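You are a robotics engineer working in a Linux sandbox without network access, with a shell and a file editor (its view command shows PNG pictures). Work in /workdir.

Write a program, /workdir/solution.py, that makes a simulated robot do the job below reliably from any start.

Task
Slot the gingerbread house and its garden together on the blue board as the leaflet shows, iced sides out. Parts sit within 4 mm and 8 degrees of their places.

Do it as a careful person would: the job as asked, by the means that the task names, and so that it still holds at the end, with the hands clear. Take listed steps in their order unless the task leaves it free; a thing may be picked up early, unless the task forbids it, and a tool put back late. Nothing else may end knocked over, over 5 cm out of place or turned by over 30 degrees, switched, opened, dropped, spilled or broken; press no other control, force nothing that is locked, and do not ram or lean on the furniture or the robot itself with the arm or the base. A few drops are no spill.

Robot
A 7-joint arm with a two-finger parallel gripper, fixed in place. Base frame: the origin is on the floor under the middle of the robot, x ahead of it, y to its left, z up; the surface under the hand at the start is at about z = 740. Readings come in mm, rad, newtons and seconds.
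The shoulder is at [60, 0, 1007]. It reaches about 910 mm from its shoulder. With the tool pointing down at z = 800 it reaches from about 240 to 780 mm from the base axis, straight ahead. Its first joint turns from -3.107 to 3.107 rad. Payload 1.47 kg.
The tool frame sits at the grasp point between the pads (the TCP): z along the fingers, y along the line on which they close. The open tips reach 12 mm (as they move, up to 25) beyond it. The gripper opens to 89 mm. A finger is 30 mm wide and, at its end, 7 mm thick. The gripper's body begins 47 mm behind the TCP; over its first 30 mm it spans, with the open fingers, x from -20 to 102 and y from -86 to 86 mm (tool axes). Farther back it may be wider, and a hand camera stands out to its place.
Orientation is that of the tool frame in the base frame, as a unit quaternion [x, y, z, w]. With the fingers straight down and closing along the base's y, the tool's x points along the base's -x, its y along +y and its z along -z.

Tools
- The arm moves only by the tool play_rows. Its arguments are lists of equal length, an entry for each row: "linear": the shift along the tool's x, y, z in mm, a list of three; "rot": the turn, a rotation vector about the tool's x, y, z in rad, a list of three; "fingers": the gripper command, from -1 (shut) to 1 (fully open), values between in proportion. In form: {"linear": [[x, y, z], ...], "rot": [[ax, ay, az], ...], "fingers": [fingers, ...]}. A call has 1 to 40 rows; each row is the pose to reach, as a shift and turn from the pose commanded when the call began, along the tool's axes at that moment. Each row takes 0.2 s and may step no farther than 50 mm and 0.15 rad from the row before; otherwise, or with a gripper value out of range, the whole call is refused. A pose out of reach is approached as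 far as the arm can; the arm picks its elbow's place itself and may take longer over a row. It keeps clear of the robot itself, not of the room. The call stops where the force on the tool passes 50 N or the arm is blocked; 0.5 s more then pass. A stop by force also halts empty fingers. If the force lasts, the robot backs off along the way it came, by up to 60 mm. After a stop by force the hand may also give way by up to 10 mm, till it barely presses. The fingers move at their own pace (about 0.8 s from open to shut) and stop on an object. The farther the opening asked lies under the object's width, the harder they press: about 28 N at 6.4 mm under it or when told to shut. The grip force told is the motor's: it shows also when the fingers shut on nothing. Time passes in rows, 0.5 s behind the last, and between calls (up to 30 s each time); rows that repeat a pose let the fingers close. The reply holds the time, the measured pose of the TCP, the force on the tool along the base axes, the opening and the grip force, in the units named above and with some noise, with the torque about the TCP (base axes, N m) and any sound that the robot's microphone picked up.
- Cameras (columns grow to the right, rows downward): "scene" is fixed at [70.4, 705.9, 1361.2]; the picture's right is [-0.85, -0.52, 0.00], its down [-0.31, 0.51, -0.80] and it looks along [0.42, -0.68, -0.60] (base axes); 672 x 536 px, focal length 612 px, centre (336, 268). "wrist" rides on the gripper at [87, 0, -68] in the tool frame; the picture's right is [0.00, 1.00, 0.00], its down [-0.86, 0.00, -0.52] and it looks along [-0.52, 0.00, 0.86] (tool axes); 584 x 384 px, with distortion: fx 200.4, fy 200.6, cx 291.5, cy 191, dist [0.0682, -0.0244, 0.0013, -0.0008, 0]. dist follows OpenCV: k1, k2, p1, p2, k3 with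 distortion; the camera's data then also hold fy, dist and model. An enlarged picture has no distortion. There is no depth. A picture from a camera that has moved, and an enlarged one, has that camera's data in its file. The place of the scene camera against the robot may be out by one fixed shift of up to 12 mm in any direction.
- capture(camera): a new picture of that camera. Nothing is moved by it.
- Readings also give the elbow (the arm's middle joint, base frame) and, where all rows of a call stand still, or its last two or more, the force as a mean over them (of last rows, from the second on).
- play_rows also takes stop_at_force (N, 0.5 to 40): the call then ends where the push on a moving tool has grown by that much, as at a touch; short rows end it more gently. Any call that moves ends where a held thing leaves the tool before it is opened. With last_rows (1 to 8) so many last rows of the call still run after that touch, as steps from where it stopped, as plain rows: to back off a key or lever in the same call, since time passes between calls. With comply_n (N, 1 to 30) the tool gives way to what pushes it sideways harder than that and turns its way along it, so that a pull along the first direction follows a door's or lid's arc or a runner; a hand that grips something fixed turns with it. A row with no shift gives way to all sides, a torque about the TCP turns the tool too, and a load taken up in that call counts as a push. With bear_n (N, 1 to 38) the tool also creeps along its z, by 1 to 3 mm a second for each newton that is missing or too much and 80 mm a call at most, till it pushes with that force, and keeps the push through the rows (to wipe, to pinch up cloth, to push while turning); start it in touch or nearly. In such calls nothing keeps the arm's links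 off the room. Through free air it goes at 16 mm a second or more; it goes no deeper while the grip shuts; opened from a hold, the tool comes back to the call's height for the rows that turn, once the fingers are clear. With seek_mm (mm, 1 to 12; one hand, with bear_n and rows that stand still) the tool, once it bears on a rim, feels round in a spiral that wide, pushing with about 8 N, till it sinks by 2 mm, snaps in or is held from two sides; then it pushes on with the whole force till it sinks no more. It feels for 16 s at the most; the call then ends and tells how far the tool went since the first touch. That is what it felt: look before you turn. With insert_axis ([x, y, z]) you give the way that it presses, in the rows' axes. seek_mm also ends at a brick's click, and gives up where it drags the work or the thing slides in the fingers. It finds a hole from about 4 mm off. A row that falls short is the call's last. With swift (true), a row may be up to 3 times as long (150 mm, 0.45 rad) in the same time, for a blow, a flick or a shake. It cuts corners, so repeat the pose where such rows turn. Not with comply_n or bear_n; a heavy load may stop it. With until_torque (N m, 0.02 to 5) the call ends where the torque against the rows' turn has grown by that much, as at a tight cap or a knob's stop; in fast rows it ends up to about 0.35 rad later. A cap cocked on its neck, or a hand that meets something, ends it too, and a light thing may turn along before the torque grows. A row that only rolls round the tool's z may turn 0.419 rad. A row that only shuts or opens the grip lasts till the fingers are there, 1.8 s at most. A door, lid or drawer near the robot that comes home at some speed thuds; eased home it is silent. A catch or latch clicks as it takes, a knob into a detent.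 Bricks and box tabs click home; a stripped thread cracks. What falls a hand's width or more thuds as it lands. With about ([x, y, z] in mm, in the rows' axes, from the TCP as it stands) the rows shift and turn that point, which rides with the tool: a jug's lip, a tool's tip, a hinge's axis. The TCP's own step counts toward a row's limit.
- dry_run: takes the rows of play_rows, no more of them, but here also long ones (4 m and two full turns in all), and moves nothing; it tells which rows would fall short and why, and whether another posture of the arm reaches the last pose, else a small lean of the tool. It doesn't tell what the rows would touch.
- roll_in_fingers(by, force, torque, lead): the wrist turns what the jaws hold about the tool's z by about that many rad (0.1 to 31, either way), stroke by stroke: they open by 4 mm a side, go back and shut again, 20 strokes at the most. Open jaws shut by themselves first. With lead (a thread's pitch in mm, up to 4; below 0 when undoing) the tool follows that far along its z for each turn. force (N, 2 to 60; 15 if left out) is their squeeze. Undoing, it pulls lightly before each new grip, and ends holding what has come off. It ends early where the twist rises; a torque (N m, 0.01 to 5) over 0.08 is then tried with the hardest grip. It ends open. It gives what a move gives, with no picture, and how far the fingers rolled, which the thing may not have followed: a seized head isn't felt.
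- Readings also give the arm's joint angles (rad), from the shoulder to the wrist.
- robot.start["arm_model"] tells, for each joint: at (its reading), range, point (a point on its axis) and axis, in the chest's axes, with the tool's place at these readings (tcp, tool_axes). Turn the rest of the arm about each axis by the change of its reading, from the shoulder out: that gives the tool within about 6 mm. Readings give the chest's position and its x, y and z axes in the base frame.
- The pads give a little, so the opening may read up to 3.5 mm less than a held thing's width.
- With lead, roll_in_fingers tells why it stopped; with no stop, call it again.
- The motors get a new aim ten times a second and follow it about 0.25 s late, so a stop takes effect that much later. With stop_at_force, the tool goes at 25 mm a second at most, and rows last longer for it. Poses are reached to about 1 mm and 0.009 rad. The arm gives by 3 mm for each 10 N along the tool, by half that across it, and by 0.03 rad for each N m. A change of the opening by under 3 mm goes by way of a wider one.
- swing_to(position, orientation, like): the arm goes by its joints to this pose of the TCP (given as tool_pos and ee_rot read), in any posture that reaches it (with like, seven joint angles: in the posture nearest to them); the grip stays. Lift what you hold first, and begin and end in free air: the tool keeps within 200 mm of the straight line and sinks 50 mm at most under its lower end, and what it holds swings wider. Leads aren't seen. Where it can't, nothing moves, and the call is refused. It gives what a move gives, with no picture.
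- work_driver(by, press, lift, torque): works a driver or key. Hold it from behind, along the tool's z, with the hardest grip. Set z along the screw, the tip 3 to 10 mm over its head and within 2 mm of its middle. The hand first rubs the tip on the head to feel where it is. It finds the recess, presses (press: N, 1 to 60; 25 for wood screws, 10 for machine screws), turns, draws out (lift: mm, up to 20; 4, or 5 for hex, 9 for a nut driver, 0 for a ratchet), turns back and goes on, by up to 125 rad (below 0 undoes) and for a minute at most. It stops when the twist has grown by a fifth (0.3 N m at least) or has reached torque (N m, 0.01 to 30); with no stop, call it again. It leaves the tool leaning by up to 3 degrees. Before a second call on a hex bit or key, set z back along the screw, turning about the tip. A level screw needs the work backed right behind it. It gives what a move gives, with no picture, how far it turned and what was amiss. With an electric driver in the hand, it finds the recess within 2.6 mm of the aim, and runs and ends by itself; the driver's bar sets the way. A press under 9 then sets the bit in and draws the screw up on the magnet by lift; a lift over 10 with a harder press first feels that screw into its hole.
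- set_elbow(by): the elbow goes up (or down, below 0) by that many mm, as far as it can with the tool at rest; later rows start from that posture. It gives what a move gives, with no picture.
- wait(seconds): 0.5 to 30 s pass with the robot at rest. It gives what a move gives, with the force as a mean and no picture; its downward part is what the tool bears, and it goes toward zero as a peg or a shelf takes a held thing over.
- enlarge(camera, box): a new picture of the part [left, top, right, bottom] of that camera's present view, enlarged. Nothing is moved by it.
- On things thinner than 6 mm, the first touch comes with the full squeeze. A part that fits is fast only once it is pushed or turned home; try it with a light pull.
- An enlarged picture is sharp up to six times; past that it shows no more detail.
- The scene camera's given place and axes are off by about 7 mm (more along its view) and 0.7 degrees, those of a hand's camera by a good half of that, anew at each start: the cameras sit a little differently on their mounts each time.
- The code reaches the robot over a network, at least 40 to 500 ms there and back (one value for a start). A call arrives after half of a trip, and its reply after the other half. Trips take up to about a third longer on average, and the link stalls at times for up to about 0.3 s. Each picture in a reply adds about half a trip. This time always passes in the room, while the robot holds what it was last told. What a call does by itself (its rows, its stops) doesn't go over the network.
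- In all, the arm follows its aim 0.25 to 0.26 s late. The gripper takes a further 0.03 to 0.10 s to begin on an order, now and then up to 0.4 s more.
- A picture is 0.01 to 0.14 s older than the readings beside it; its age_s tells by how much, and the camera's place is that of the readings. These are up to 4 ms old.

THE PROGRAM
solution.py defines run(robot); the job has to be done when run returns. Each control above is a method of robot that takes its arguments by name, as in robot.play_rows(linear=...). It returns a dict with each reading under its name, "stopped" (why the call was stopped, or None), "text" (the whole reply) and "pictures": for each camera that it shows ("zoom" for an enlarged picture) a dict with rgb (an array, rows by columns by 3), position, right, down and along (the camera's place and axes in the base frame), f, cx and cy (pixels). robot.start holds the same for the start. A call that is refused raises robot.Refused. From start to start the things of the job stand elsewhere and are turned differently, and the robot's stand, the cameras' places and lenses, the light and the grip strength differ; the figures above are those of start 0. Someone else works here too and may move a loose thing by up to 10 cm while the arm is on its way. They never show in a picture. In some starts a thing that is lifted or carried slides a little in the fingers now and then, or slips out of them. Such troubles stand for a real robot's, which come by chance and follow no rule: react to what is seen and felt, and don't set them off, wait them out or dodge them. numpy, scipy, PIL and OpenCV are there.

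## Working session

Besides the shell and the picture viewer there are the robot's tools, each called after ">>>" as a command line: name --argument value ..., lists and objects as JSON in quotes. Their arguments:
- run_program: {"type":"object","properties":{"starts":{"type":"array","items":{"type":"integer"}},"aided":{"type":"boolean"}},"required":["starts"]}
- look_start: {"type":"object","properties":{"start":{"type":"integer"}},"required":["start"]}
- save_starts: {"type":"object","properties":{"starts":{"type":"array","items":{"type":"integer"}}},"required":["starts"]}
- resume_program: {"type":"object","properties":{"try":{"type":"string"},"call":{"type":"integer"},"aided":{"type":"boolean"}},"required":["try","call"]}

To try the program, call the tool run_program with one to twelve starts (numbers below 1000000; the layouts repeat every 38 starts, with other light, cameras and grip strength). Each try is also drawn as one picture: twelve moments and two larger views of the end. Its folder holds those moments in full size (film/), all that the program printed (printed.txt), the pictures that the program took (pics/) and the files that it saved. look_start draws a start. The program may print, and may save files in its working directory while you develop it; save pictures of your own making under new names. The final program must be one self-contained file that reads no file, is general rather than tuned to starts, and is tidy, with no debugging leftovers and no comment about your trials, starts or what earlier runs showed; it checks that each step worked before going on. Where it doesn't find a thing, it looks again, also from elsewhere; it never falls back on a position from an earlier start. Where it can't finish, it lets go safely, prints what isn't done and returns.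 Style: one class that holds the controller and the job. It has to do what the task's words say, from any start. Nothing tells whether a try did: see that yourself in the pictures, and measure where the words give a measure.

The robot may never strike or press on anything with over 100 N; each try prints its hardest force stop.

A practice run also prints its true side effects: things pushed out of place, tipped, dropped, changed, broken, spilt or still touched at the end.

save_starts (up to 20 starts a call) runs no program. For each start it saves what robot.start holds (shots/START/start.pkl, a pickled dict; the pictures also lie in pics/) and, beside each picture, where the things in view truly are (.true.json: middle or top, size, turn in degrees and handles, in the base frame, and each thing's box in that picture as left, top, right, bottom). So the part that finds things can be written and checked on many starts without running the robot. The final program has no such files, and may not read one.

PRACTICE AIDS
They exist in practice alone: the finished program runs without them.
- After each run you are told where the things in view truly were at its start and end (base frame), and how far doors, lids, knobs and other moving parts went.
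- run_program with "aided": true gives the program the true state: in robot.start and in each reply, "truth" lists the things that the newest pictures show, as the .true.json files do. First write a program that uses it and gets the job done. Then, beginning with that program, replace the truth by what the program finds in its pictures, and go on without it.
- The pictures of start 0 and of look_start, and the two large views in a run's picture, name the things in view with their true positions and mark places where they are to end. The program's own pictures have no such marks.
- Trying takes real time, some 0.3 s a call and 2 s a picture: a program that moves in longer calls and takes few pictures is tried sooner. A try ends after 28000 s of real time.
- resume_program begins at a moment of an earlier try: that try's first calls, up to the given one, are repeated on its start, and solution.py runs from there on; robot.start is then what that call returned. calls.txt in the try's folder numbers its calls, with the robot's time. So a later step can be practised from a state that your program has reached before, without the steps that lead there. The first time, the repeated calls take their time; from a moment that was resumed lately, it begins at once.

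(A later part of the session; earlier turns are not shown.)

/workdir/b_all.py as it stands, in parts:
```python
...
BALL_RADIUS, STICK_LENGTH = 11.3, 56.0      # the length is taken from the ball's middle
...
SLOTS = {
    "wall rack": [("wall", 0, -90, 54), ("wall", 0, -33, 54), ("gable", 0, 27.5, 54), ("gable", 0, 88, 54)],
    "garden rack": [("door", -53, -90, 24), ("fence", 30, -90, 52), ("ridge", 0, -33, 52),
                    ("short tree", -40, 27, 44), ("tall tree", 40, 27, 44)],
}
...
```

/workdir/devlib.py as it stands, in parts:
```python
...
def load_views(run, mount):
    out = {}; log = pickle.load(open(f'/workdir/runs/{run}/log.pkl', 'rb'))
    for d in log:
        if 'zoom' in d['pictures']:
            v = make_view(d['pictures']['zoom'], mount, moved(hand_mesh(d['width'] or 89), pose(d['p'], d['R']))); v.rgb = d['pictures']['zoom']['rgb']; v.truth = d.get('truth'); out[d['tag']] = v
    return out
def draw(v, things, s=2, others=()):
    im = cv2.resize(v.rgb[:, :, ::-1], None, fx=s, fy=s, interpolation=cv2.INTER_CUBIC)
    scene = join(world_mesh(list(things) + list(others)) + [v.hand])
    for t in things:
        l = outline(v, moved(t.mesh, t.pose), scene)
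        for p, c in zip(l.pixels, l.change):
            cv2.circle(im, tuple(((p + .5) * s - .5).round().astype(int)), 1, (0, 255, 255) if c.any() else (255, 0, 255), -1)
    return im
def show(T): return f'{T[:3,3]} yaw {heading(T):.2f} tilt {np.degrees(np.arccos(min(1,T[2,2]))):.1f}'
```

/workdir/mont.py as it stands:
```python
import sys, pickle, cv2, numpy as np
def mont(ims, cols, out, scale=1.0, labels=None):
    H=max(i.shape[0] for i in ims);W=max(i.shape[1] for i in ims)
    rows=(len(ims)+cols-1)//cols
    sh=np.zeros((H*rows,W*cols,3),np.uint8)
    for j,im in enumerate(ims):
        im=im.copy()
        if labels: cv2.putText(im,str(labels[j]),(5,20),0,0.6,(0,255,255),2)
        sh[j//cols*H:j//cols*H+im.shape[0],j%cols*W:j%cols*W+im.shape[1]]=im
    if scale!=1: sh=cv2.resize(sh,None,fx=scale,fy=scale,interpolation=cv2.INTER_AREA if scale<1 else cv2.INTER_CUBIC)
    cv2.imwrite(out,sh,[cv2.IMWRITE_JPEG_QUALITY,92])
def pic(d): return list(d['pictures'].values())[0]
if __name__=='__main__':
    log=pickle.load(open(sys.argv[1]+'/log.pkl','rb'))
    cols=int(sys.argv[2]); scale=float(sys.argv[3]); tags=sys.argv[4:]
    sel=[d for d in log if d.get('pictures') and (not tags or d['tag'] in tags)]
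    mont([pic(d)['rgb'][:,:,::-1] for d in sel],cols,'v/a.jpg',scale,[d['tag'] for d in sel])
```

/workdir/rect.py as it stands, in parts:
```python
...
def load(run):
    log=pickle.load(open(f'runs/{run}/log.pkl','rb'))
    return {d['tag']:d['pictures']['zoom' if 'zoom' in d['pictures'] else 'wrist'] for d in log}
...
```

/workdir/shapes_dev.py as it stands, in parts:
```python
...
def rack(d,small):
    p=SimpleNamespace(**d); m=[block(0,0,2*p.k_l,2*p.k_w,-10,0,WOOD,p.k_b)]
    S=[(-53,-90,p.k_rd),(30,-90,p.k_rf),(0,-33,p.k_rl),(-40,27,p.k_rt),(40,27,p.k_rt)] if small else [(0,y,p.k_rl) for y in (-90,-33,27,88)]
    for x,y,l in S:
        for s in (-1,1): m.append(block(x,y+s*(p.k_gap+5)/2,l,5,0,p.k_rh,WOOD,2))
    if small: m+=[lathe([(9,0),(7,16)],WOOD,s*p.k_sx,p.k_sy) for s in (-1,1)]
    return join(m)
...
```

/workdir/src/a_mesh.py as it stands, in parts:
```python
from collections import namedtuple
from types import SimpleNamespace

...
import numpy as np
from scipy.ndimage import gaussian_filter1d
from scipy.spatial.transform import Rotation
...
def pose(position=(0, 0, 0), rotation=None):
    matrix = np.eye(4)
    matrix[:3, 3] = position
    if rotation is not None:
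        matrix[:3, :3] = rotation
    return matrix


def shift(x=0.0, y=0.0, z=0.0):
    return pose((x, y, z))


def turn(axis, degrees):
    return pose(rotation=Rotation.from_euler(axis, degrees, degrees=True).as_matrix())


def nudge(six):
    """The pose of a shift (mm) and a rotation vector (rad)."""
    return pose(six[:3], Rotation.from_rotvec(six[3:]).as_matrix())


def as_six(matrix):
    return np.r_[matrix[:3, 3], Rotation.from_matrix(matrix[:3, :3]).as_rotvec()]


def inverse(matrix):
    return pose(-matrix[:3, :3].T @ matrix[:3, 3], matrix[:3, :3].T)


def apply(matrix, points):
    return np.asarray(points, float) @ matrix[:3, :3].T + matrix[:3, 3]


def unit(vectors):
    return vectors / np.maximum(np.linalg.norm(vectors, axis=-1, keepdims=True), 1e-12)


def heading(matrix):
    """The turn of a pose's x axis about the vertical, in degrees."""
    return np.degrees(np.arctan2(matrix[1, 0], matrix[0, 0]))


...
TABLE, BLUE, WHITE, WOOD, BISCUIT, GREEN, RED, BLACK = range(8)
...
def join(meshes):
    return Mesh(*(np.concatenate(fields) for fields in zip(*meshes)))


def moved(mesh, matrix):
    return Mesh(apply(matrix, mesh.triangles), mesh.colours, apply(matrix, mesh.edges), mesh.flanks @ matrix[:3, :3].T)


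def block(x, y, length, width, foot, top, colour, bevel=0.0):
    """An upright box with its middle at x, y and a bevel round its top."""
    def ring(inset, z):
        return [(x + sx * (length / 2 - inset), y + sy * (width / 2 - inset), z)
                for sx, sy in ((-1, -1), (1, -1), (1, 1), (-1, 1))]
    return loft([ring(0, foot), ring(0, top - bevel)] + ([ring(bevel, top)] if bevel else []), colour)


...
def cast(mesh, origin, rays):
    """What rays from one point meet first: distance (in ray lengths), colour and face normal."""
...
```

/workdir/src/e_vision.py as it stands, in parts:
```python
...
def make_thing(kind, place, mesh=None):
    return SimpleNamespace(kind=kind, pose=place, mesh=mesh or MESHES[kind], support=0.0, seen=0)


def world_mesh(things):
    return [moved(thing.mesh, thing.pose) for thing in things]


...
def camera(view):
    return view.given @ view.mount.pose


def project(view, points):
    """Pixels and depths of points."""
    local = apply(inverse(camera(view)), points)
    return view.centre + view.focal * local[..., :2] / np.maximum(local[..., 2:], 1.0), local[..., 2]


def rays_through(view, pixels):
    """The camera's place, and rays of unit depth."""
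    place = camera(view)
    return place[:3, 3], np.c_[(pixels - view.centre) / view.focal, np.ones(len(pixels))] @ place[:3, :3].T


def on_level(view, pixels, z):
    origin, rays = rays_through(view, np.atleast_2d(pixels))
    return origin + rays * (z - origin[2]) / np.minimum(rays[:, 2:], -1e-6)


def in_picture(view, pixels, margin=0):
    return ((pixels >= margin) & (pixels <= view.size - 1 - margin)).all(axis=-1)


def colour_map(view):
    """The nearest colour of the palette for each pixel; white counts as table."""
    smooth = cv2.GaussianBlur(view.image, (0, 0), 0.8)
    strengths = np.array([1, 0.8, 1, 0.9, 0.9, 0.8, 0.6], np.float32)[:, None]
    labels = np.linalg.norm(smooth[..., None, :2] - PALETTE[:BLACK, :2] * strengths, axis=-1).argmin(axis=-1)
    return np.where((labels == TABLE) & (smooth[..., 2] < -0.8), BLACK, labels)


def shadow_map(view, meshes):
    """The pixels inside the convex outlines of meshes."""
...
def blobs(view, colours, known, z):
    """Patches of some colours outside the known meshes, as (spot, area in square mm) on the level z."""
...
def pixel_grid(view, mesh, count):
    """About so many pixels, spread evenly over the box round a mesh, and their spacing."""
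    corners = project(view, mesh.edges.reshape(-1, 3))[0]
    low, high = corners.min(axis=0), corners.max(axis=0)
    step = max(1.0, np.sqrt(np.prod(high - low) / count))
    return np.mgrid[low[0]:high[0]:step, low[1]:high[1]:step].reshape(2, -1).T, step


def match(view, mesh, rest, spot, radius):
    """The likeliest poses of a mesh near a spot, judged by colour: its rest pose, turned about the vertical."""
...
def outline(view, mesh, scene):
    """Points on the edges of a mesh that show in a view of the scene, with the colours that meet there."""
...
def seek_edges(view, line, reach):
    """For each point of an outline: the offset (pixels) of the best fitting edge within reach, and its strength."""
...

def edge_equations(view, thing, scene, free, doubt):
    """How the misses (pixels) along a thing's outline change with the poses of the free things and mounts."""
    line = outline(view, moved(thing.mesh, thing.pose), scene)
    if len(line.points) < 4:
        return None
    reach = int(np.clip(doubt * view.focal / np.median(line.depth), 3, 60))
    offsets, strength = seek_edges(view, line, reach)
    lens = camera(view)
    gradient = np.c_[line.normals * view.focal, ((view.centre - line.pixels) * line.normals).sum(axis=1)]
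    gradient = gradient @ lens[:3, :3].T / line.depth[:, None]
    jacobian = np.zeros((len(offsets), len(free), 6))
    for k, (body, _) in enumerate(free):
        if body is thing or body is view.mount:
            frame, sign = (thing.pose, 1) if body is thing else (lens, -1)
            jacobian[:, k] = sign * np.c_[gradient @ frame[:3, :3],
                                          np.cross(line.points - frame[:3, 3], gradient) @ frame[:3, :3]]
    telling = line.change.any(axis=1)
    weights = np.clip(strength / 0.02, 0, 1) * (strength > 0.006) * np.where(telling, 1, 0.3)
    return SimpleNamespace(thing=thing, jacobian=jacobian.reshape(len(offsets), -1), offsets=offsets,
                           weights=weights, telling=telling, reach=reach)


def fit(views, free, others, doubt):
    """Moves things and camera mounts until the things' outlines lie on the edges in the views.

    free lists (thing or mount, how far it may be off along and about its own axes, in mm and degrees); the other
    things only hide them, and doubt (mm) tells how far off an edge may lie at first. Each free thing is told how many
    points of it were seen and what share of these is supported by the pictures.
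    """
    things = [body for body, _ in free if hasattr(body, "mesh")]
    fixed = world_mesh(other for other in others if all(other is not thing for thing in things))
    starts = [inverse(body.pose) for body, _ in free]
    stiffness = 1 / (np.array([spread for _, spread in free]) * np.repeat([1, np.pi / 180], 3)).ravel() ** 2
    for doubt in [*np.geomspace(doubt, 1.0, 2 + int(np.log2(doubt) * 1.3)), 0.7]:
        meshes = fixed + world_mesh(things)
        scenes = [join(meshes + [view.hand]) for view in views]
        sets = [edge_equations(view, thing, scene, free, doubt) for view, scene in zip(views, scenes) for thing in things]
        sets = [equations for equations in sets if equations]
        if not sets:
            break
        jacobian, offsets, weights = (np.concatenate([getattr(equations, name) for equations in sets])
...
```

View /workdir/v/a.jpg

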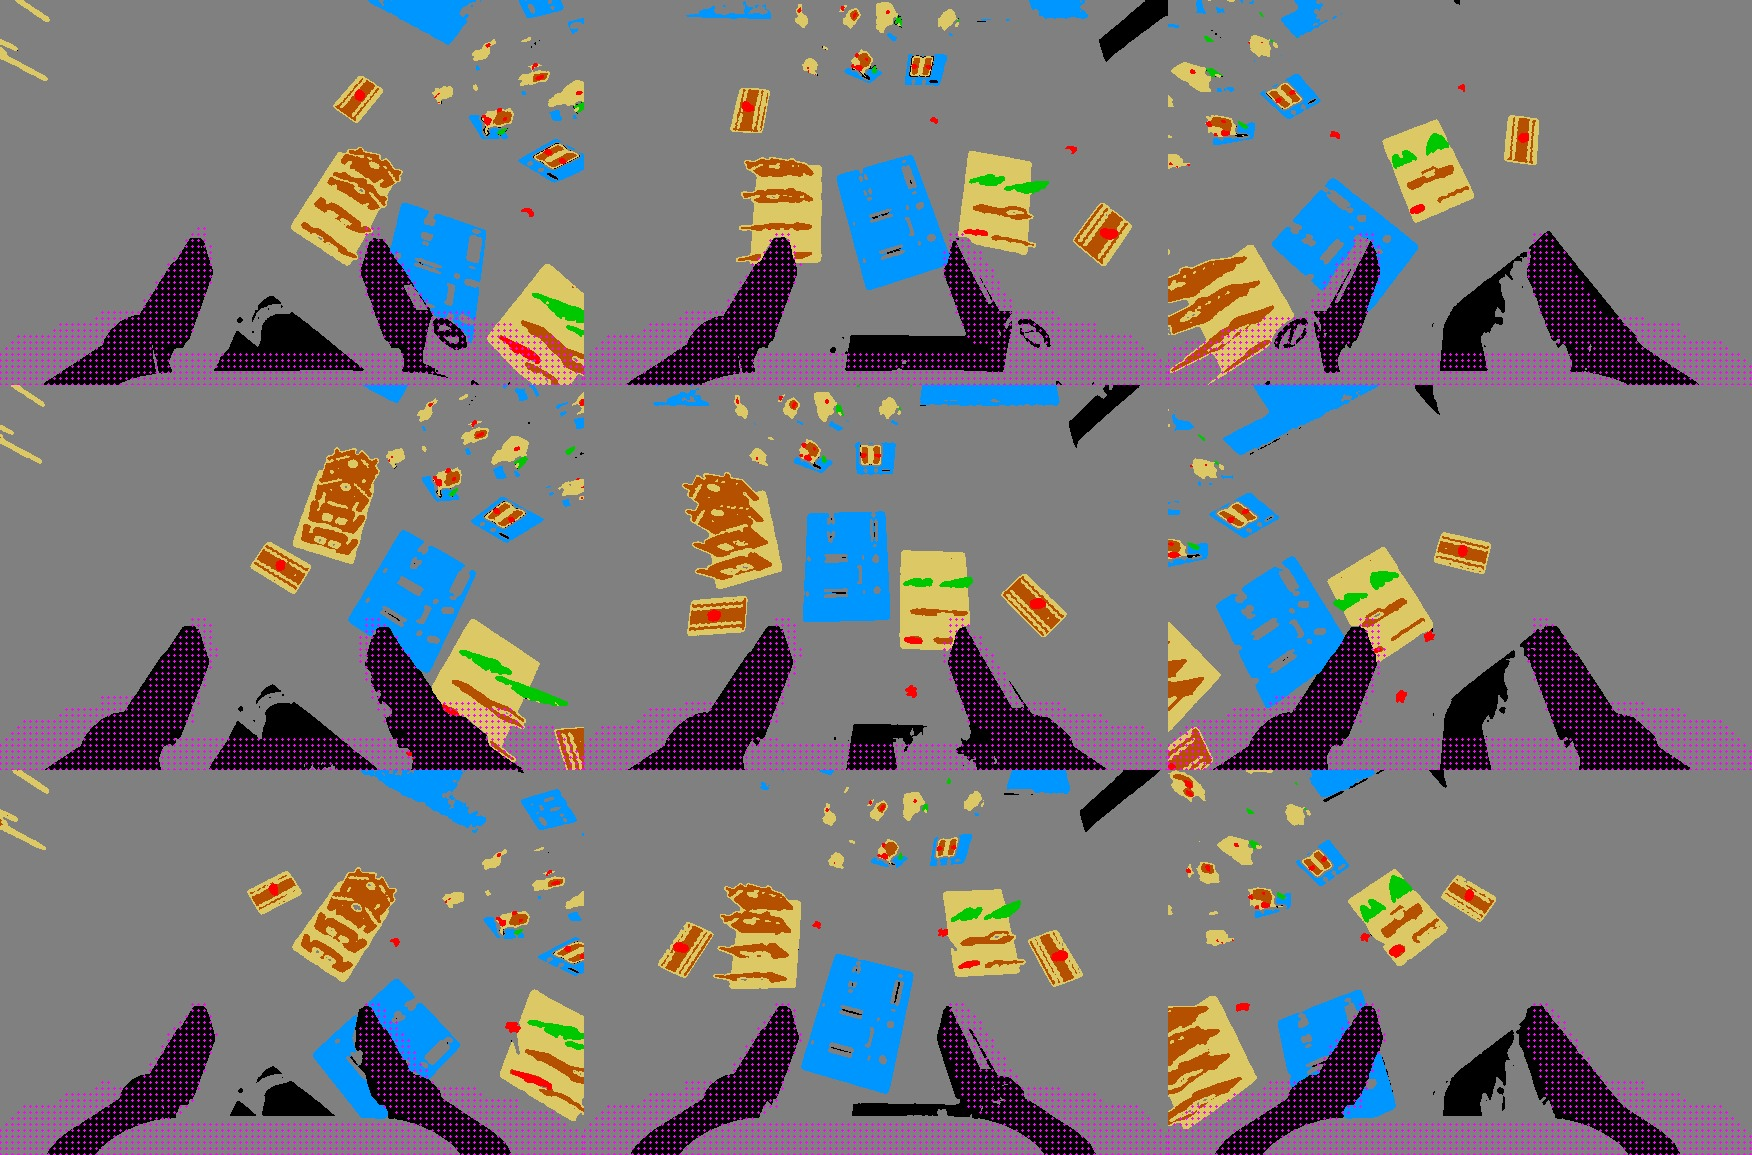

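```bash
cd /workdir && cat > src/f_find.py <<'E'


# ---------------------------------------------------------------- finding things

ON_TABLE = (30, 30, 3, 0.5, 0.5, 20)        # how far a thing that lies flat may be off its guessed pose
ANYHOW = (10, 10, 10, 15, 15, 15)
REACH = 980                                 # nothing farther from the robot counts


def grouped(base, riders):
    """One thing made of a base and what stands on it."""
    return make_thing(base.kind, base.pose, join([base.mesh] + [moved(rider.mesh, inverse(base.pose) @ rider.pose)
                                                                for rider in riders]))


def rack_parts(rack):
    return [make_thing(kind, rack.pose @ shift(x, y)) for kind, x, y, _ in SLOTS.get(rack.kind, ())]


def unexplained(views, colours, known, z):
    """Patches of some colours that no known thing accounts for, as (view, spot, area)."""
    meshes = world_mesh(thing for thing in known
                        if thing.kind not in SLOTS and thing.kind != "board" or thing.mesh.colours[0] in colours)
    return [(view, spot, area) for view in views for spot, area in blobs(view, colours, meshes, z)
            if spot[0] > 100 and np.hypot(*spot[:2]) < REACH]


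def find_solid(views, thing, rests, known, table):
    """Looks for a thing in one of its rest poses on the table, and moves it there. Tells whether it was found."""
    colours = [BLUE] if BLUE in thing.mesh.colours else [WOOD, BISCUIT, GREEN, RED]
    best = None
    for rest in rests:
        corners = apply(rest, thing.mesh.edges[:, 0])
        lift, size = table - corners[:, 2].min(), np.ptp(corners[:, :2], axis=0)
        middle = shift(*-(corners.min(axis=0) + corners.max(axis=0))[:2] / 2) @ rest
        patches = [(abs(np.log(area / size.prod())), view, spot)
                   for view, spot, area in unexplained(views, colours, known, lift) if area > 0.3 * size.prod()]
        tried = []
        for _, view, spot in sorted(patches, key=lambda patch: patch[0])[:8]:
            if sum(np.linalg.norm(spot - other) < 0.3 * size.max() for other in tried) > 1:
                continue
            tried.append(spot)
            for guess in match(view, thing.mesh, middle, spot, 0.3 * size.max()):
                trial = make_thing(thing.kind, guess, thing.mesh)
                fit(views, [(trial, ANYHOW if rest[2, 2] < 0.9 else ON_TABLE)], known, 0.06 * size.max() + 4)
                if best is None or trial.support > best.support:
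                    best = trial
            if best and best.support > 0.7:
                break
    if best is None or best.support < 0.45:
        return False
    thing.pose, thing.support = best.pose, best.support
    return True


def nearest_approach(first, second):
    """For pairs of rays (origin, directions): the points where they pass closest, and the gaps there."""
    (a, u), (b, v) = first, second
    across = np.cross(u, v)
    square = (across ** 2).sum(axis=1, keepdims=True) + 1e-12
    p = a + u * (np.cross(b - a, v) * across).sum(axis=1, keepdims=True) / square
    q = b + v * (np.cross(b - a, u) * across).sum(axis=1, keepdims=True) / square
    return (p + q) / 2, np.linalg.norm(p - q, axis=1)


def find_leaflet(views, table):
    """The leaflet on its stand as a slab, from printed marks that two views share; None if there are too few."""
    sift = cv2.SIFT_create(contrastThreshold=0.02)
    marks = [sift.detectAndCompute(cv2.normalize(view.image[..., 2], None, 0, 255, cv2.NORM_MINMAX, cv2.CV_8U), None)
             for view in views]
    points = np.zeros((0, 3))
    for i, k in combinations(range(len(views)), 2):
        pairs = [(marks[i][0][best.queryIdx].pt, marks[k][0][best.trainIdx].pt)
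                 for best, second in cv2.BFMatcher().knnMatch(marks[i][1], marks[k][1], k=2)
                 if best.distance < 0.85 * second.distance]
        pairs = np.array(pairs).reshape(-1, 2, 2)
        found, gaps = nearest_approach(rays_through(views[i], pairs[:, 0]), rays_through(views[k], pairs[:, 1]))
        points = np.r_[points, found[(gaps < 12) & (np.abs(found[:, 2] - table - 165) < 150)]]
    if len(points) < 12:
        return None
    corners = points[np.random.default_rng(0).integers(len(points), size=(2000, 3))]
    normals = unit(np.cross(corners[:, 1] - corners[:, 0], corners[:, 2] - corners[:, 0]))
    near = np.abs(((points - corners[:, :1]) * normals[:, None]).sum(axis=2)) < 7
    points = points[near[(near.sum(axis=1) * (np.abs(np.abs(normals[:, 2]) - 0.45) < 0.35)).argmax()]]
    if len(points) < 12:
        return None
    normal = np.linalg.svd(points - points.mean(axis=0))[2][2]
    normal *= np.sign(normal[2])
    across = unit(np.cross((0, 0, 1), normal))
    up = np.cross(normal, across)
    foot = points.mean(axis=0) - up * (points[:, 2].mean() - table) / up[2]
    left, right = np.percentile((points - foot) @ across, (3, 97)) + (-50, 50)
    return make_thing("leaflet", pose(foot, np.c_[across, up, normal]),
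                      block((left + right) / 2, 160, right - left, 330, -10, 2, WHITE))
E
sed -i 's/^from types import SimpleNamespace/from itertools import combinations\nfrom types import SimpleNamespace/' src/a_mesh.py
cat > t1.py <<'E'
from devlib import *
ims=[]
for s in (3,14,8,22,18):
    mount=SimpleNamespace(pose=np.eye(4))
    V=load_views(f'011_start{s}',mount); views=[V[t] for t in ('o0','o36','o-36')]
    truth={ (x['name'],tuple(x['centre'])):x for v in views for x in v.truth}
    t=time.time(); known=[]
    L=find_leaflet(views,740); print(s,'leaflet',L and show(L.pose),L and np.ptp(L.mesh.edges[:,0],axis=0),[ (x['centre'],x['yaw']) for x in truth.values() if 'leaflet' in x['name']],round(time.time()-t,1))
    if L: known.append(L)
    for kind in ('board','wall rack','garden rack','roof','roof'):
        t=time.time(); b=make_thing(kind,np.eye(4)); g=grouped(b,rack_parts(b))
        ok=find_solid(views,g,[np.eye(4)],known,740)
        near=min(truth.values(),key=lambda x:np.linalg.norm(np.array(x['centre'])-g.pose[:3,3]))
        print(kind,ok,show(g.pose),round(g.support,2),near['name'],near['centre'],near['yaw'],round(time.time()-t,1))
        if ok: b.pose=g.pose; known+=[b]+rack_parts(b)
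    print([(sp.round().tolist(),round(a)) for v,sp,a in unexplained(views,[RED],known,751)],[x['centre'] for x in truth.values() if 'lolli' in x['name']])
    ims.append(draw(views[0],known,1))
mont(ims,3,'v/a.jpg')
E
python3 t1.py
```

```text
3 leaflet [849.95  -7.1  740.  ] yaw -90.87 tilt 59.4 [430.83 330.    12.  ] [] 0.3
board True [525.44 -46.35 754.78] yaw 16.63 tilt 0.8 0.87 house board [528.0, -48.0, 754.0] 17.0 0.9
wall rack True [535.59 187.01 755.89] yaw -87.45 tilt 0.5 0.79 biscuit rack [538.0, 187.0, 751.0] -87.0 2.9
garden rack True [ 568.49 -290.03  751.85] yaw -102.13 tilt 0.4 0.82 biscuit rack [572.0, -292.0, 753.0] -102.0 0.7
roof True [797.92 304.34 740.93] yaw -93.62 tilt 0.1 0.77 gingerbread roof panel [800.0, 307.0, 753.0] 87.0 0.6
roof True [ 491.98 -520.33  741.5 ] yaw -134.40 tilt 0.2 0.88 gingerbread roof panel [496.0, -525.0, 753.0] 46.0 0.6
[([769.0, -159.0, 751.0], 233), ([692.0, -488.0, 751.0], 324), ([766.0, -159.0, 751.0], 335), ([697.0, -488.0, 751.0], 244), ([773.0, -156.0, 751.0], 339)] [[707.0, -505.0, 748.0], [788.0, -170.0, 748.0]]
14 leaflet [824.68  77.27 740.  ] yaw -90.95 tilt 58.8 [417.4 330.   12. ] [] 0.2
board True [615.13  56.1  765.38] yaw 1.59 tilt 1.1 0.93 house board [622.0, 58.0, 754.0] 2.0 0.7
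wall rack True [681.74 306.48 759.01] yaw -72.97 tilt 0.1 0.89 biscuit rack [688.0, 311.0, 751.0] -73.0 2.3
garden rack True [ 536.17 -140.3   762.93] yaw -92.12 tilt 0.1 0.83 biscuit rack [542.0, -141.0, 753.0] -92.0 1.0
roof True [ 522.09 -359.42  751.13] yaw 130.32 tilt 0.1 0.83 gingerbread roof panel [529.0, -361.0, 753.0] 130.0 0.6
roof True [496.95 335.12 749.28] yaw -176.00 tilt 0.1 0.91 gingerbread roof panel [502.0, 340.0, 753.0] 4.0 0.5
[([345.0, -84.0, 751.0], 467), ([342.0, -87.0, 751.0], 90), ([338.0, -97.0, 751.0], 11), ([411.0, -187.0, 751.0], 391), ([347.0, -73.0, 751.0], 454)] [[393.0, -190.0, 748.0], [370.0, -67.0, 748.0]]
8 leaflet [812.21 -36.24 740.  ] yaw -83.59 tilt 59.1 [433.38 330.    12.  ] [] 0.2
board True [458.13  24.55 748.04] yaw -14.22 tilt 0.1 0.93 house board [460.0, 22.0, 754.0] -14.0 0.7
wall rack True [633.53 251.11 745.78] yaw -88.79 tilt 0.2 0.88 biscuit rack [636.0, 250.0, 751.0] -89.0 3.0
garden rack True [ 666.23 -264.61  746.79] yaw -86.60 tilt 0.2 0.91 biscuit rack [669.0, -268.0, 753.0] -87.0 0.7
roof True [ 599.76 -436.36  738.56] yaw -70.24 tilt 0.1 0.84 gingerbread roof panel [602.0, -442.0, 753.0] 110.0 0.6
roof True [617.68 444.03 738.36] yaw -113.97 tilt 0.1 0.88 gingerbread roof panel [621.0, 446.0, 753.0] -114.0 0.6
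[([677.0, 130.0, 751.0], 267), ([658.0, -171.0, 751.0], 399), ([677.0, 131.0, 751.0], 297), ([657.0, -169.0, 751.0], 608), ([659.0, -172.0, 751.0], 338), ([677.0, 128.0, 751.0], 483)] [[701.0, 121.0, 748.0], [643.0, -187.0, 752.0]]
22 leaflet [752.8   21.17 740.  ] yaw -92.93 tilt 60.3 [458.92 330.    12.  ] [([839.0, -19.0, 873.0], -93.0)] 0.2
board True [469.51  96.03 749.11] yaw -4.08 tilt 0.4 0.86 house board [466.0, 90.0, 754.0] -5.0 0.8
wall rack True [555.67 303.59 747.78] yaw -90.91 tilt 0.4 0.84 biscuit rack [552.0, 297.0, 751.0] -91.0 2.3
garden rack True [ 574.51 -135.43  740.45] yaw -100.17 tilt 0.2 0.79 biscuit rack [568.0, -139.0, 753.0] -101.0 0.6
roof True [594.03 507.19 743.12] yaw -83.18 tilt 0.1 0.79 gingerbread roof panel [593.0, 502.0, 753.0] -83.0 0.6
roof True [ 319.79 -146.92  734.41] yaw -117.96 tilt 0.1 0.59 gingerbread roof panel [313.0, -149.0, 753.0] 62.0 0.9
[([659.0, -92.0, 751.0], 280), ([641.0, -333.0, 751.0], 270), ([655.0, -90.0, 751.0], 536), ([636.0, -321.0, 751.0], 432), ([647.0, -341.0, 751.0], 129), ([662.0, -87.0, 751.0], 340)] [[640.0, -75.0, 754.0], [618.0, -330.0, 748.0]]
18 leaflet [781.23 -22.46 740.  ] yaw -93.84 tilt 58.9 [433.18 330.    12.  ] [] 0.1
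board True [506.18   9.14 760.18] yaw -4.69 tilt 1.3 0.91 house board [512.0, 8.0, 754.0] -5.0 0.7
wall rack True [636.43 289.37 755.84] yaw -98.68 tilt 0.2 0.9 biscuit rack [644.0, 291.0, 751.0] -99.0 2.6
garden rack True [ 577.94 -188.77  759.53] yaw -88.33 tilt 0.2 0.86 biscuit rack [584.0, -192.0, 753.0] -89.0 0.8
roof True [563.44 460.95 743.59] yaw 59.52 tilt 0.1 0.88 gingerbread roof panel [570.0, 464.0, 753.0] 59.0 0.6
roof True [ 519.2  -372.37  748.35] yaw 119.59 tilt 0.1 0.84 gingerbread roof panel [525.0, -377.0, 753.0] 119.0 0.6
[([650.0, -222.0, 751.0], 407), ([655.0, -303.0, 751.0], 358), ([660.0, -245.0, 751.0], 348), ([662.0, -310.0, 751.0], 266), ([656.0, -295.0, 751.0], 337), ([659.0, -203.0, 751.0], 81)] [[646.0, -236.0, 758.0], [676.0, -309.0, 748.0]]
```

View /workdir/v/a.jpg

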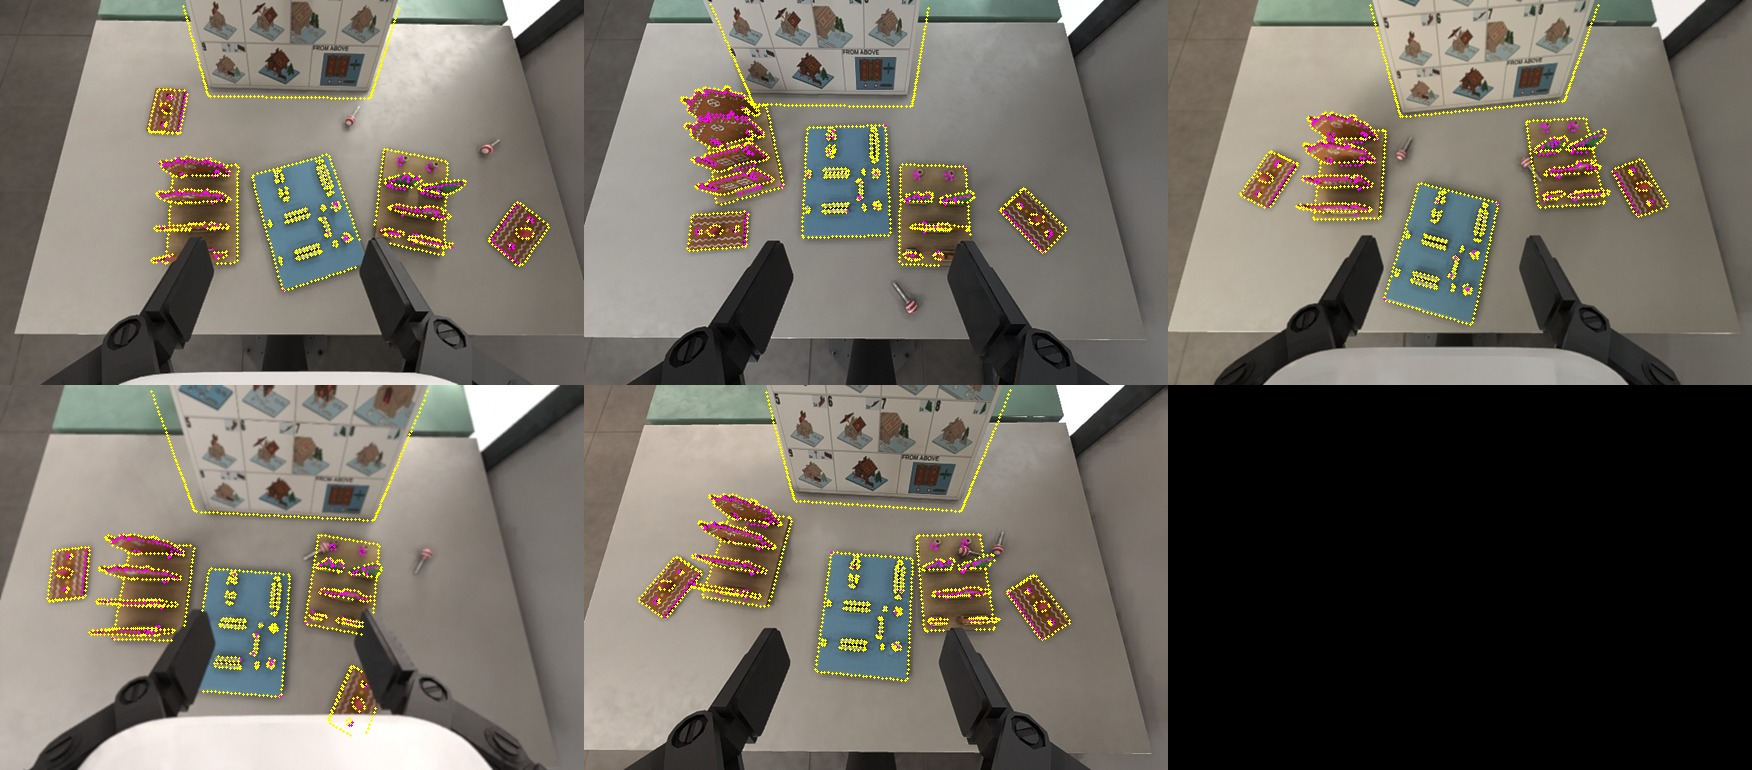

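```bash
cd /workdir && cat > t2.py <<'E'
from devlib import *
out={}
for s in (3,14,8,22,18):
    mount=SimpleNamespace(pose=np.eye(4))
    V=load_views(f'011_start{s}',mount); views=[V[t] for t in ('o0','o36','o-36')]
    truth={ (x['name'],tuple(x['centre'])):x for v in views for x in v.truth}
    known=[find_leaflet(views,740)]; G=[]
    for kind in ('board','wall rack','garden rack','roof','roof'):
        b=make_thing(kind,np.eye(4)); g=grouped(b,rack_parts(b))
        ok=find_solid(views,g,[np.eye(4)],known,740); known.append(g); G.append(g)
    P0=[g.pose.copy() for g in G]
    for name,vs in (('all',list(V.values())),('b only',[V[f'b{k}'] for k in range(4)]),('survey',views)):
        mount.pose=np.eye(4)
        for g,p in zip(G,P0): g.pose=shift(*p[:3,3])@turn('z',heading(p))
        t=time.time()
        fit(vs,[(mount,(4,4,8,.6,.6,.6))]+[(g,(20,20,20,.1,.1,3)) for g in G[:3]],known,16)
        print(s,name,'mount',as_six(mount.pose)*[1,1,1,57.3,57.3,57.3],round(time.time()-t,1))
        for g in G[:3]:
            near=min(truth.values(),key=lambda x:np.linalg.norm(np.array(x['centre'])-g.pose[:3,3]))
            print('    ',g.kind,g.pose[:3,3]-[*near['centre'][:2],752 if g.kind=='board' else 750],round(heading(g.pose)-near['yaw'],1),round(g.support,2),end='')
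        print()
        if name=='all':
            v=V['o0']; out[s]=(mount.pose.copy(),[(g.kind,g.pose.copy()) for g in known])
    mount.pose=out[s][0]
    pts={3:[(537,45),(584,280),(85,25),(15,332),(300,335)],14:[(483,25),(562,338),(70,24),(3,336)],8:[(490,28),(572,332),(88,27),(0,330)],18:[(483,35),(565,365),(60,38)],22:[(466,48),(530,260),(55,50)]}[s]
    print(on_level(V['o0'],np.array(pts,float),740).round())
pickle.dump(out,open('cal.pkl','wb'))
E
python3 t2.py
```

```text
3 all mount [-0.67 -2.56  1.76 -0.11  0.33 -0.21] 1.4
     board [-0.06 -0.28  0.74] -0.2 0.94     wall rack [-0.74 -0.28  1.02] -0.3 0.88     garden rack [-1.   -0.84  1.19] 0.1 0.93
3 b only mount [ 0.15 -3.02  1.59 -0.2   0.18  0.13] 0.6
     board [-0.06 -0.28  0.82] -0.6 0.94     wall rack [-3.86 -1.26  2.97] -0.5 0.91     garden rack [-1.73 -0.94  2.  ] -0.3 1.0
3 survey mount [-0.19 -3.32  1.43 -0.05  0.4  -0.11] 0.8
     board [ 1.06 -1.45  1.44] -0.3 0.96     wall rack [ 0.92 -0.98  0.09] -0.3 0.86     garden rack [-0.51 -2.17  1.29] -0.1 0.92
[[1019. -713.  740.]
 [ 395. -651.  740.]
 [1072.  575.  740.]
 [ 294.  547.  740.]
 [ 289.  -31.  740.]]
14 all mount [ 0.79 -2.17  7.8   0.34 -0.28 -0.07] 1.5
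     board [0.41 0.28 0.57] -0.2 0.93     wall rack [0.14 0.47 0.77] 0.0 0.95     garden rack [0.97 0.48 0.84] -0.1 0.92
14 b only mount [ 1.16 -2.52  7.59  0.28 -0.35 -0.03] 0.7
     board [0.41 0.25 0.63] -0.2 0.92     wall rack [1.45 0.82 1.48] -0.1 0.73     garden rack [0.89 0.64 1.17] -0.2 0.97
14 survey mount [ 0.4  -5.12  2.91  0.3  -0.21 -0.01] 0.8
     board [ 2.22 -0.21  6.07] -0.2 0.95     wall rack [2.38 0.84 4.87] 0.1 0.95     garden rack [ 2.43 -0.13  5.61] -0.1 0.89
[[1081. -558.  740.]
 [ 295. -548.  740.]
 [1088.  629.  740.]
 [ 293.  572.  740.]]
8 all mount [ 1.81 -3.26 -6.59  0.03 -0.01 -0.01] 1.4
     board [0.38 0.74 0.14] -0.2 0.93     wall rack [0.14 1.01 1.13] 0.0 0.88     garden rack [0.34 0.57 1.68] 0.3 0.92
8 b only mount [ 1.96 -3.82 -6.78 -0.08 -0.03 -0.13] 0.6
     board [0.38 0.7  0.29] -0.1 0.92     wall rack [0.03 1.63 1.55] 0.2 1.0     garden rack [-2.77  3.39 -3.21] 0.4 0.0
8 survey mount [ 0.41 -3.75  1.61 -0.05  0.04 -0.1 ] 0.8
     board [ 1.61  1.81 -7.2 ] -0.1 0.93     wall rack [ 1.79  2.67 -8.53] 0.2 0.88     garden rack [ 2.77  0.98 -7.16] 0.4 0.91
[[1085. -598.  740.]
 [ 293. -597.  740.]
 [1087.  585.  740.]
 [ 293.  597.  740.]]
22 all mount [-0.31  3.21 -3.53 -0.09  0.62  0.1 ] 1.7
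     board [-0.18  1.1   0.04] 0.5 0.91     wall rack [0.11 1.02 0.74] -0.3 0.88     garden rack [0.79 0.47 0.83] 0.3 0.92
22 b only mount [-0.5   2.94 -4.19 -0.18  0.66  0.  ] 0.7
     board [-0.15  1.07  0.63] 0.6 0.91     wall rack [-0.32  1.31  1.61] 0.0 0.94     garden rack [0.84 0.48 1.33] 0.3 0.91
22 survey mount [-1.46  0.76  0.13 -0.26  0.65  0.01] 0.9
     board [ 1.39  1.8  -2.41] 0.6 0.92     wall rack [ 1.66  2.23 -4.91] -0.1 0.89     garden rack [ 3.2   0.72 -3.56] 0.3 0.91
[[1005. -522.  740.]
 [ 425. -553.  740.]
 [ 985.  634.  740.]]
18 all mount [ 4.98 -4.1   3.88  0.13 -0.45  0.18] 1.6
     board [0.04 0.12 0.77] 0.5 0.93     wall rack [-0.64 -0.26  1.72] 0.3 0.91     garden rack [ 0.3  -0.38  1.46] 0.4 0.92
18 b only mount [ 3.9  -4.6   3.68  0.03 -0.26 -0.3 ] 0.8
     board [0.04 0.09 0.87] 1.0 0.92     wall rack [-7.57 -1.63  5.84] 0.3 0.0     garden rack [2.15 0.06 1.63] 0.9 0.93
18 survey mount [ 2.09 -6.88  2.91  0.01 -0.5  -0.13] 0.9
     board [1.58 2.86 2.17] 0.9 0.97     wall rack [-0.22  4.22  1.69] 0.7 0.91     garden rack [2.98 2.71 2.1 ] 0.8 0.92
[[1047. -557.  740.]
 [ 247. -544.  740.]
 [1048.  652.  740.]]
```

```bash
cd /workdir && python3 - <<'E'
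s=open('src/e_vision.py').read()
a=s.index('def edge_equations'); 
s=s[:a]+'''def edge_equations(view, thing, scene, free, doubt):
    """How the misses (pixels) along a thing's outline change with the poses of the free things and mounts."""
    line = outline(view, moved(thing.mesh, thing.pose), scene)
    if len(line.points) < 4:
        return None
    reach = int(np.clip(doubt * view.focal / np.median(line.depth), 3, 60))
    offsets, strength = seek_edges(view, line, reach)
    gradient = np.c_[line.normals * view.focal, ((view.centre - line.pixels) * line.normals).sum(axis=1)]
    gradient = gradient @ camera(view)[:3, :3].T / line.depth[:, None]
    jacobian = np.zeros((len(offsets), len(free), 6))
    for k, play in enumerate(free):
        if play.body is thing or play.body is view.mount:
            frame, sign = (thing.pose @ play.axes, 1) if play.body is thing else (camera(view), -1)
            jacobian[:, k] = sign * np.c_[gradient @ frame[:3, :3],
                                          np.cross(line.points - frame[:3, 3], gradient) @ frame[:3, :3]]
    telling = line.change.any(axis=1)
    weights = np.clip(strength / 0.02, 0, 1) * (strength > 0.006) * np.where(telling, 1, 0.3)
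    return SimpleNamespace(view=view, thing=thing, jacobian=jacobian.reshape(len(offsets), -1), offsets=offsets,
                           weights=weights, telling=telling, reach=reach)


def loose(body, spread, frame=None):
    """A thing or mount that may be off by the spread (mm, degrees) along and about a frame's axes, else the base's."""
    frame = shift(*body.pose[:3, 3]) if frame is None else frame
    return SimpleNamespace(body=body, axes=inverse(body.pose) @ frame, start=frame,
                           stiffness=1 / np.r_[spread[:3], np.radians(spread[3:])] ** 2)


def fit(views, free, others, doubt):
    """Moves loose things and camera mounts until the things' outlines lie on the edges in the views.

    The other things only hide them, and doubt (mm) tells how far off an edge may lie at first. Each loose thing gets
    its support: the share of its outline that the pictures bear out, in all views and in the latest one.
    """
    things = [play.body for play in free if hasattr(play.body, "mesh")]
    fixed = world_mesh(other for other in others if all(other is not thing for thing in things))
    stiffness = np.concatenate([play.stiffness for play in free])
    for doubt in [*np.geomspace(doubt, 1.0, 2 + int(np.log2(doubt) * 1.3)), 0.7]:
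        meshes = fixed + world_mesh(things)
        scenes = [join(meshes + [view.hand]) for view in views]
        sets = [edge_equations(view, thing, scene, free, doubt) for view, scene in zip(views, scenes) for thing in things]
        sets = [equations for equations in sets if equations]
        if not sets:
            break
        jacobian, offsets, weights = (np.concatenate([getattr(equations, name) for equations in sets])
                                      for name in ("jacobian", "offsets", "weights"))
        reaches = np.concatenate([np.full(len(equations.offsets), equations.reach) for equations in sets])
        strayed = np.concatenate([as_six(inverse(play.start) @ play.body.pose @ play.axes) for play in free])
        change = np.zeros(len(strayed))
        for k in range(8):
            scale = np.maximum(0.7, reaches / 3 * 0.8 ** k)
            trust = jacobian.T * (0.3 * weights / (scale ** 2 + (jacobian @ change - offsets) ** 2))
            change = np.linalg.solve(trust @ jacobian + np.diag(stiffness), trust @ offsets - stiffness * strayed)
        for play, step in zip(free, change.reshape(-1, 6)):
            play.body.pose = play.body.pose @ play.axes @ nudge(step) @ inverse(play.axes)

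    def support(chosen):
        hits = [((np.abs(equations.jacobian @ change - equations.offsets) < 0.5 + equations.reach / 3)
                 * equations.weights)[equations.telling] for equations in chosen]
        return sum(hit.sum() for hit in hits) / max(sum(map(len, hits)), 15)

    for thing in things:
        own = [equations for equations in sets if equations.thing is thing]
        thing.support, thing.latest = support(own), support([each for each in own if each.view is views[-1]])
'''
s=s.replace("support=0.0, seen=0)","support=0.0, latest=0.0)")
open('src/e_vision.py','w').write(s)
s=open('src/f_find.py').read()
s=s.replace("fit(views, [(trial, ANYHOW if rest[2, 2] < 0.9 else ON_TABLE)], known, 0.06 * size.max() + 4)","fit(views, [loose(trial, ON_TABLE)], known, 0.06 * size.max() + 4)")
s=s.replace('''def nearest_approach''','''def sample(view, image, points):
    """An image's values where points (n, m, 3) show in a view."""
    return cv2.remap(image, project(view, points)[0].astype(np.float32), None, cv2.INTER_LINEAR)


def find_lollipop(views, spot, known, table):
    """The lollipop whose ball is near a spot, or None."""
    centres = np.mgrid[-24:25:2, -24:25:2, 0:25:3].reshape(3, 25, -1).transpose(1, 2, 0)
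    centres = centres + (*spot[:2], table + BALL_RADIUS)
    redness = -0.002 * centres[..., 2]
    for view in views:
        red = (colour_map(view) == RED) & ~shadow_map(view, world_mesh(filter(is_part, known)))
        blur = 0.6 * BALL_RADIUS * view.focal / max(project(view, spot)[1], 50)
        redness += sample(view, cv2.GaussianBlur(red.astype(np.float32), (0, 0), blur), centres)
    ball = centres.reshape(-1, 3)[redness.argmax()]
    guesses = np.array([shift(*ball) @ turn("z", yaw) @ turn("x", tilt)
                        for yaw in range(0, 360, 4) for tilt in range(57, 114, 8)])
    ridge = 0
    for view in views:
        whiteness = cv2.GaussianBlur(view.image[..., 2] - 1.5 * np.linalg.norm(view.image[..., :2], axis=2), (0, 0), 1)
        sticks = ball - guesses[:, None, :3, 2] * np.arange(14, STICK_LENGTH - 2, 2)[:, None]
        aside = 4.5 * unit(np.cross(guesses[:, :3, 2], ball - camera(view)[:3, 3]))[:, None]
        middle, left, right = (sample(view, whiteness, sticks + k * aside) for k in (0, -1, 1))
        ridge += np.clip(middle - np.maximum(left, right), -0.05, 0.25).mean(axis=1)
    trials = []
    for _ in range(3):
        trials.append(make_thing("lollipop", guesses[ridge.argmax()]))
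        ridge[guesses[:, :3, 2] @ trials[-1].pose[:3, 2] > 0.9] = -1
        fit(views, [loose(trials[-1], ANYHOW)], known, 4)
    best = max(trials, key=lambda trial: trial.support)
    return best if best.support > 0.45 else None


def icing_share(view, thing, others):
    """How much of the face that a plate turns to a view is white, and how many square mm of that face show."""
    mesh = moved(thing.mesh, thing.pose)
    pixels, step = pixel_grid(view, mesh, 9000)
    origin, rays = rays_through(view, pixels)
    depth, _, normals = cast(mesh, origin, rays)
    nearest = cast(join(world_mesh(other for other in others if other is not thing) + [view.hand]), origin, rays)[0]
    face = (np.abs(normals @ thing.pose[:3, 1]) > 0.99) & (depth < nearest) & in_picture(view, pixels)
    if not face.any():
        return 0.0, 0.0
    grain = step * np.median(depth[face]) / view.focal
    face = binary_erosion(face.reshape(len(np.unique(pixels[:, 0])), -1), iterations=int(1.5 / grain) + 1).ravel()
    seen = view.image[tuple(pixels[face].round().astype(int).T[::-1])]
    return (seen[:, 0] < 0.2).sum() / max(len(seen), 1), len(seen) * grain ** 2


def nearest_approach''')
s=s.replace('''    meshes = world_mesh(thing for thing in known
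                        if thing.kind not in SLOTS and thing.kind != "board" or thing.mesh.colours[0] in colours)''','''    meshes = world_mesh(thing for thing in known if is_part(thing) or thing.mesh.colours[0] in colours)''')
s=s.replace('''def grouped(''','''def is_part(thing):
    return thing.kind not in ("board", *SLOTS)


def grouped(''')
open('src/f_find.py','w').write(s)
s=open('src/a_mesh.py').read()
s=s.replace("import gaussian_filter1d","import binary_erosion, gaussian_filter1d")
open('src/a_mesh.py','w').write(s)
E
cat > t3.py <<'E'
from devlib import *
cal=pickle.load(open('cal.pkl','rb')); ims=[]
def lolli_truth(x): 
    T=shift(*x['centre'])@turn('z',x['yaw'])@turn('x',x['tilt']); return T@shift(z=22.5)
for s in (3,14,8,22,18):
    mount=SimpleNamespace(pose=cal[s][0])
    V=load_views(f'011_start{s}',mount); views=[V[t] for t in ('o0','o36','o-36')]
    truth={ (x['name'],tuple(x['centre'])):x for v in views for x in v.truth if 'lolli' in x['name']}
    known=[find_leaflet(views,740)]
    for kind,p in cal[s][1][1:]:
        b=make_thing(kind,p); known+=[b]+rack_parts(b)
    for v,sp,a in unexplained(views,[RED],known,751):
        if any(k.kind=='lollipop' and np.linalg.norm(k.pose[:3,3]-sp)<25 for k in known): continue
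        t=time.time(); L=find_lollipop(views,sp,known,740.7)
        if L:
            known.append(L); x=min(truth.values(),key=lambda x:np.linalg.norm(np.array(x['centre'])-L.pose[:3,3])); T=lolli_truth(x)
            print(s,L.pose[:3,3],L.pose[:3,2],round(L.support,2),'|',T[:3,3],T[:3,2],round(time.time()-t,1))
        else: print(s,'none',sp,a)
    print([(k.kind,np.round(icing_share(views[0],k,known),3).tolist()) for k in known if k.kind in('wall','gable','door','fence')])
V=load_views('008_start4',SimpleNamespace(pose=np.eye(4)))
for tag,sp in (('lol0',(683,-187,751)),('lolb0',(393,-74,751))):
    v=V[tag]; sp=on_level(v,np.array([[294,106.]] if tag=='lol0' else [[410,190.]]),751)[0]+[5,-4,0]
    L=find_lollipop([v],sp,[],740); print(L and (L.pose[:3,3],L.pose[:3,2],L.support)); ims.append(draw(v,[L],1))
mont(ims,2,'v/a.jpg')
E
python3 t3.py
```

```text
3 [ 768.96 -159.08  752.44] [-0.84  0.54  0.09] 0.71 | [ 769.15 -158.22  751.52] [-0.84  0.52  0.16] 0.4
3 [ 694.47 -487.05  752.2 ] [-0.55  0.83  0.1 ] 0.85 | [ 695.22 -486.15  751.52] [-0.52  0.84  0.16] 0.3
[('wall', [0.0, 15.513]), ('wall', [0.0, 0.0]), ('gable', [0.149, 1189.455]), ('gable', [0.043, 2378.79]), ('door', [0.0, 8.646]), ('fence', [0.0, 0.0])]
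14 [353.54 -80.19 751.8 ] [-0.77 -0.62  0.16] 0.94 | [356.01 -84.27 751.52] [-0.62 -0.77  0.16] 0.4
14 [ 417.11 -190.43  752.17] [ 0.95 -0.08  0.32] 1.0 | [ 415.21 -190.78  751.52] [ 0.99 -0.03  0.16] 0.3
[('wall', [0.213, 2256.05]), ('wall', [0.053, 3054.0]), ('gable', [0.081, 5412.03]), ('gable', [0.074, 5113.572]), ('door', [0.0, 0.0]), ('fence', [0.0, 0.0])]
8 [681.   129.53 753.42] [-0.93  0.34  0.15] 0.93 | [680.25 128.96 751.52] [-0.92  0.35  0.16] 0.3
8 [ 662.31 -173.83  751.97] [ 0.84  0.54 -0.05] 0.97 | [ 661.87 -174.75  751.61] [ 0.84  0.54 -0.02] 0.4
[('wall', [0.556, 403.021]), ('wall', [0.19, 1174.163]), ('gable', [0.087, 2911.777]), ('gable', [0.029, 3911.189]), ('door', [0.0, 53.369]), ('fence', [0.25, 39.844])]
22 [649.72 -93.77 762.48] [ 0.38 -0.84  0.39] 0.89 | [649.27 -94.   761.7 ] [ 0.41 -0.84  0.34] 0.4
22 [ 637.24 -339.67  752.9 ] [ 0.85 -0.5   0.18] 0.84 | [ 636.85 -341.78  751.52] [ 0.84 -0.52  0.16] 0.3
[('wall', [0.0, 3.97]), ('wall', [0.0, 0.0]), ('gable', [0.182, 1176.052]), ('gable', [0.051, 2331.981]), ('door', [0.0, 0.0]), ('fence', [0.0, 0.0])]
18 [ 648.5  -214.17  763.41] [0.11 0.98 0.16] 0.95 | [ 648.7  -214.01  761.91] [0.12 0.98 0.17] 0.4
18 [ 656.12 -298.67  753.71] [-0.9   0.42  0.12] 0.87 | [ 656.03 -299.26  751.52] [-0.89  0.43  0.16] 0.3
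18 [ 633.55 -256.01  752.31] [-0.76 -0.46  0.46] 0.66 | [ 648.7  -214.01  761.91] [0.12 0.98 0.17] 0.4
[('wall', [0.0, 0.0]), ('wall', [0.31, 457.024]), ('gable', [0.092, 1960.518]), ('gable', [0.052, 3016.731]), ('door', [0.0, 0.0]), ('fence', [0.0, 0.0])]Traceback (most recent call last):
  File "/workdir/t3.py", line 20, in <module>
    V=load_views('008_start4',SimpleNamespace(pose=np.eye(4)))
  File "/workdir/devlib.py", line 10, in load_views
    v = make_view(d['pictures']['zoom'], mount, moved(hand_mesh(d['width'] or 89), pose(d['p'], d['R']))); v.rgb = d['pictures']['zoom']['rgb']; v.truth = d.get('truth'); out[d['tag']] = v
                                                                ~^^^^^^^^^
KeyError: 'width'
```

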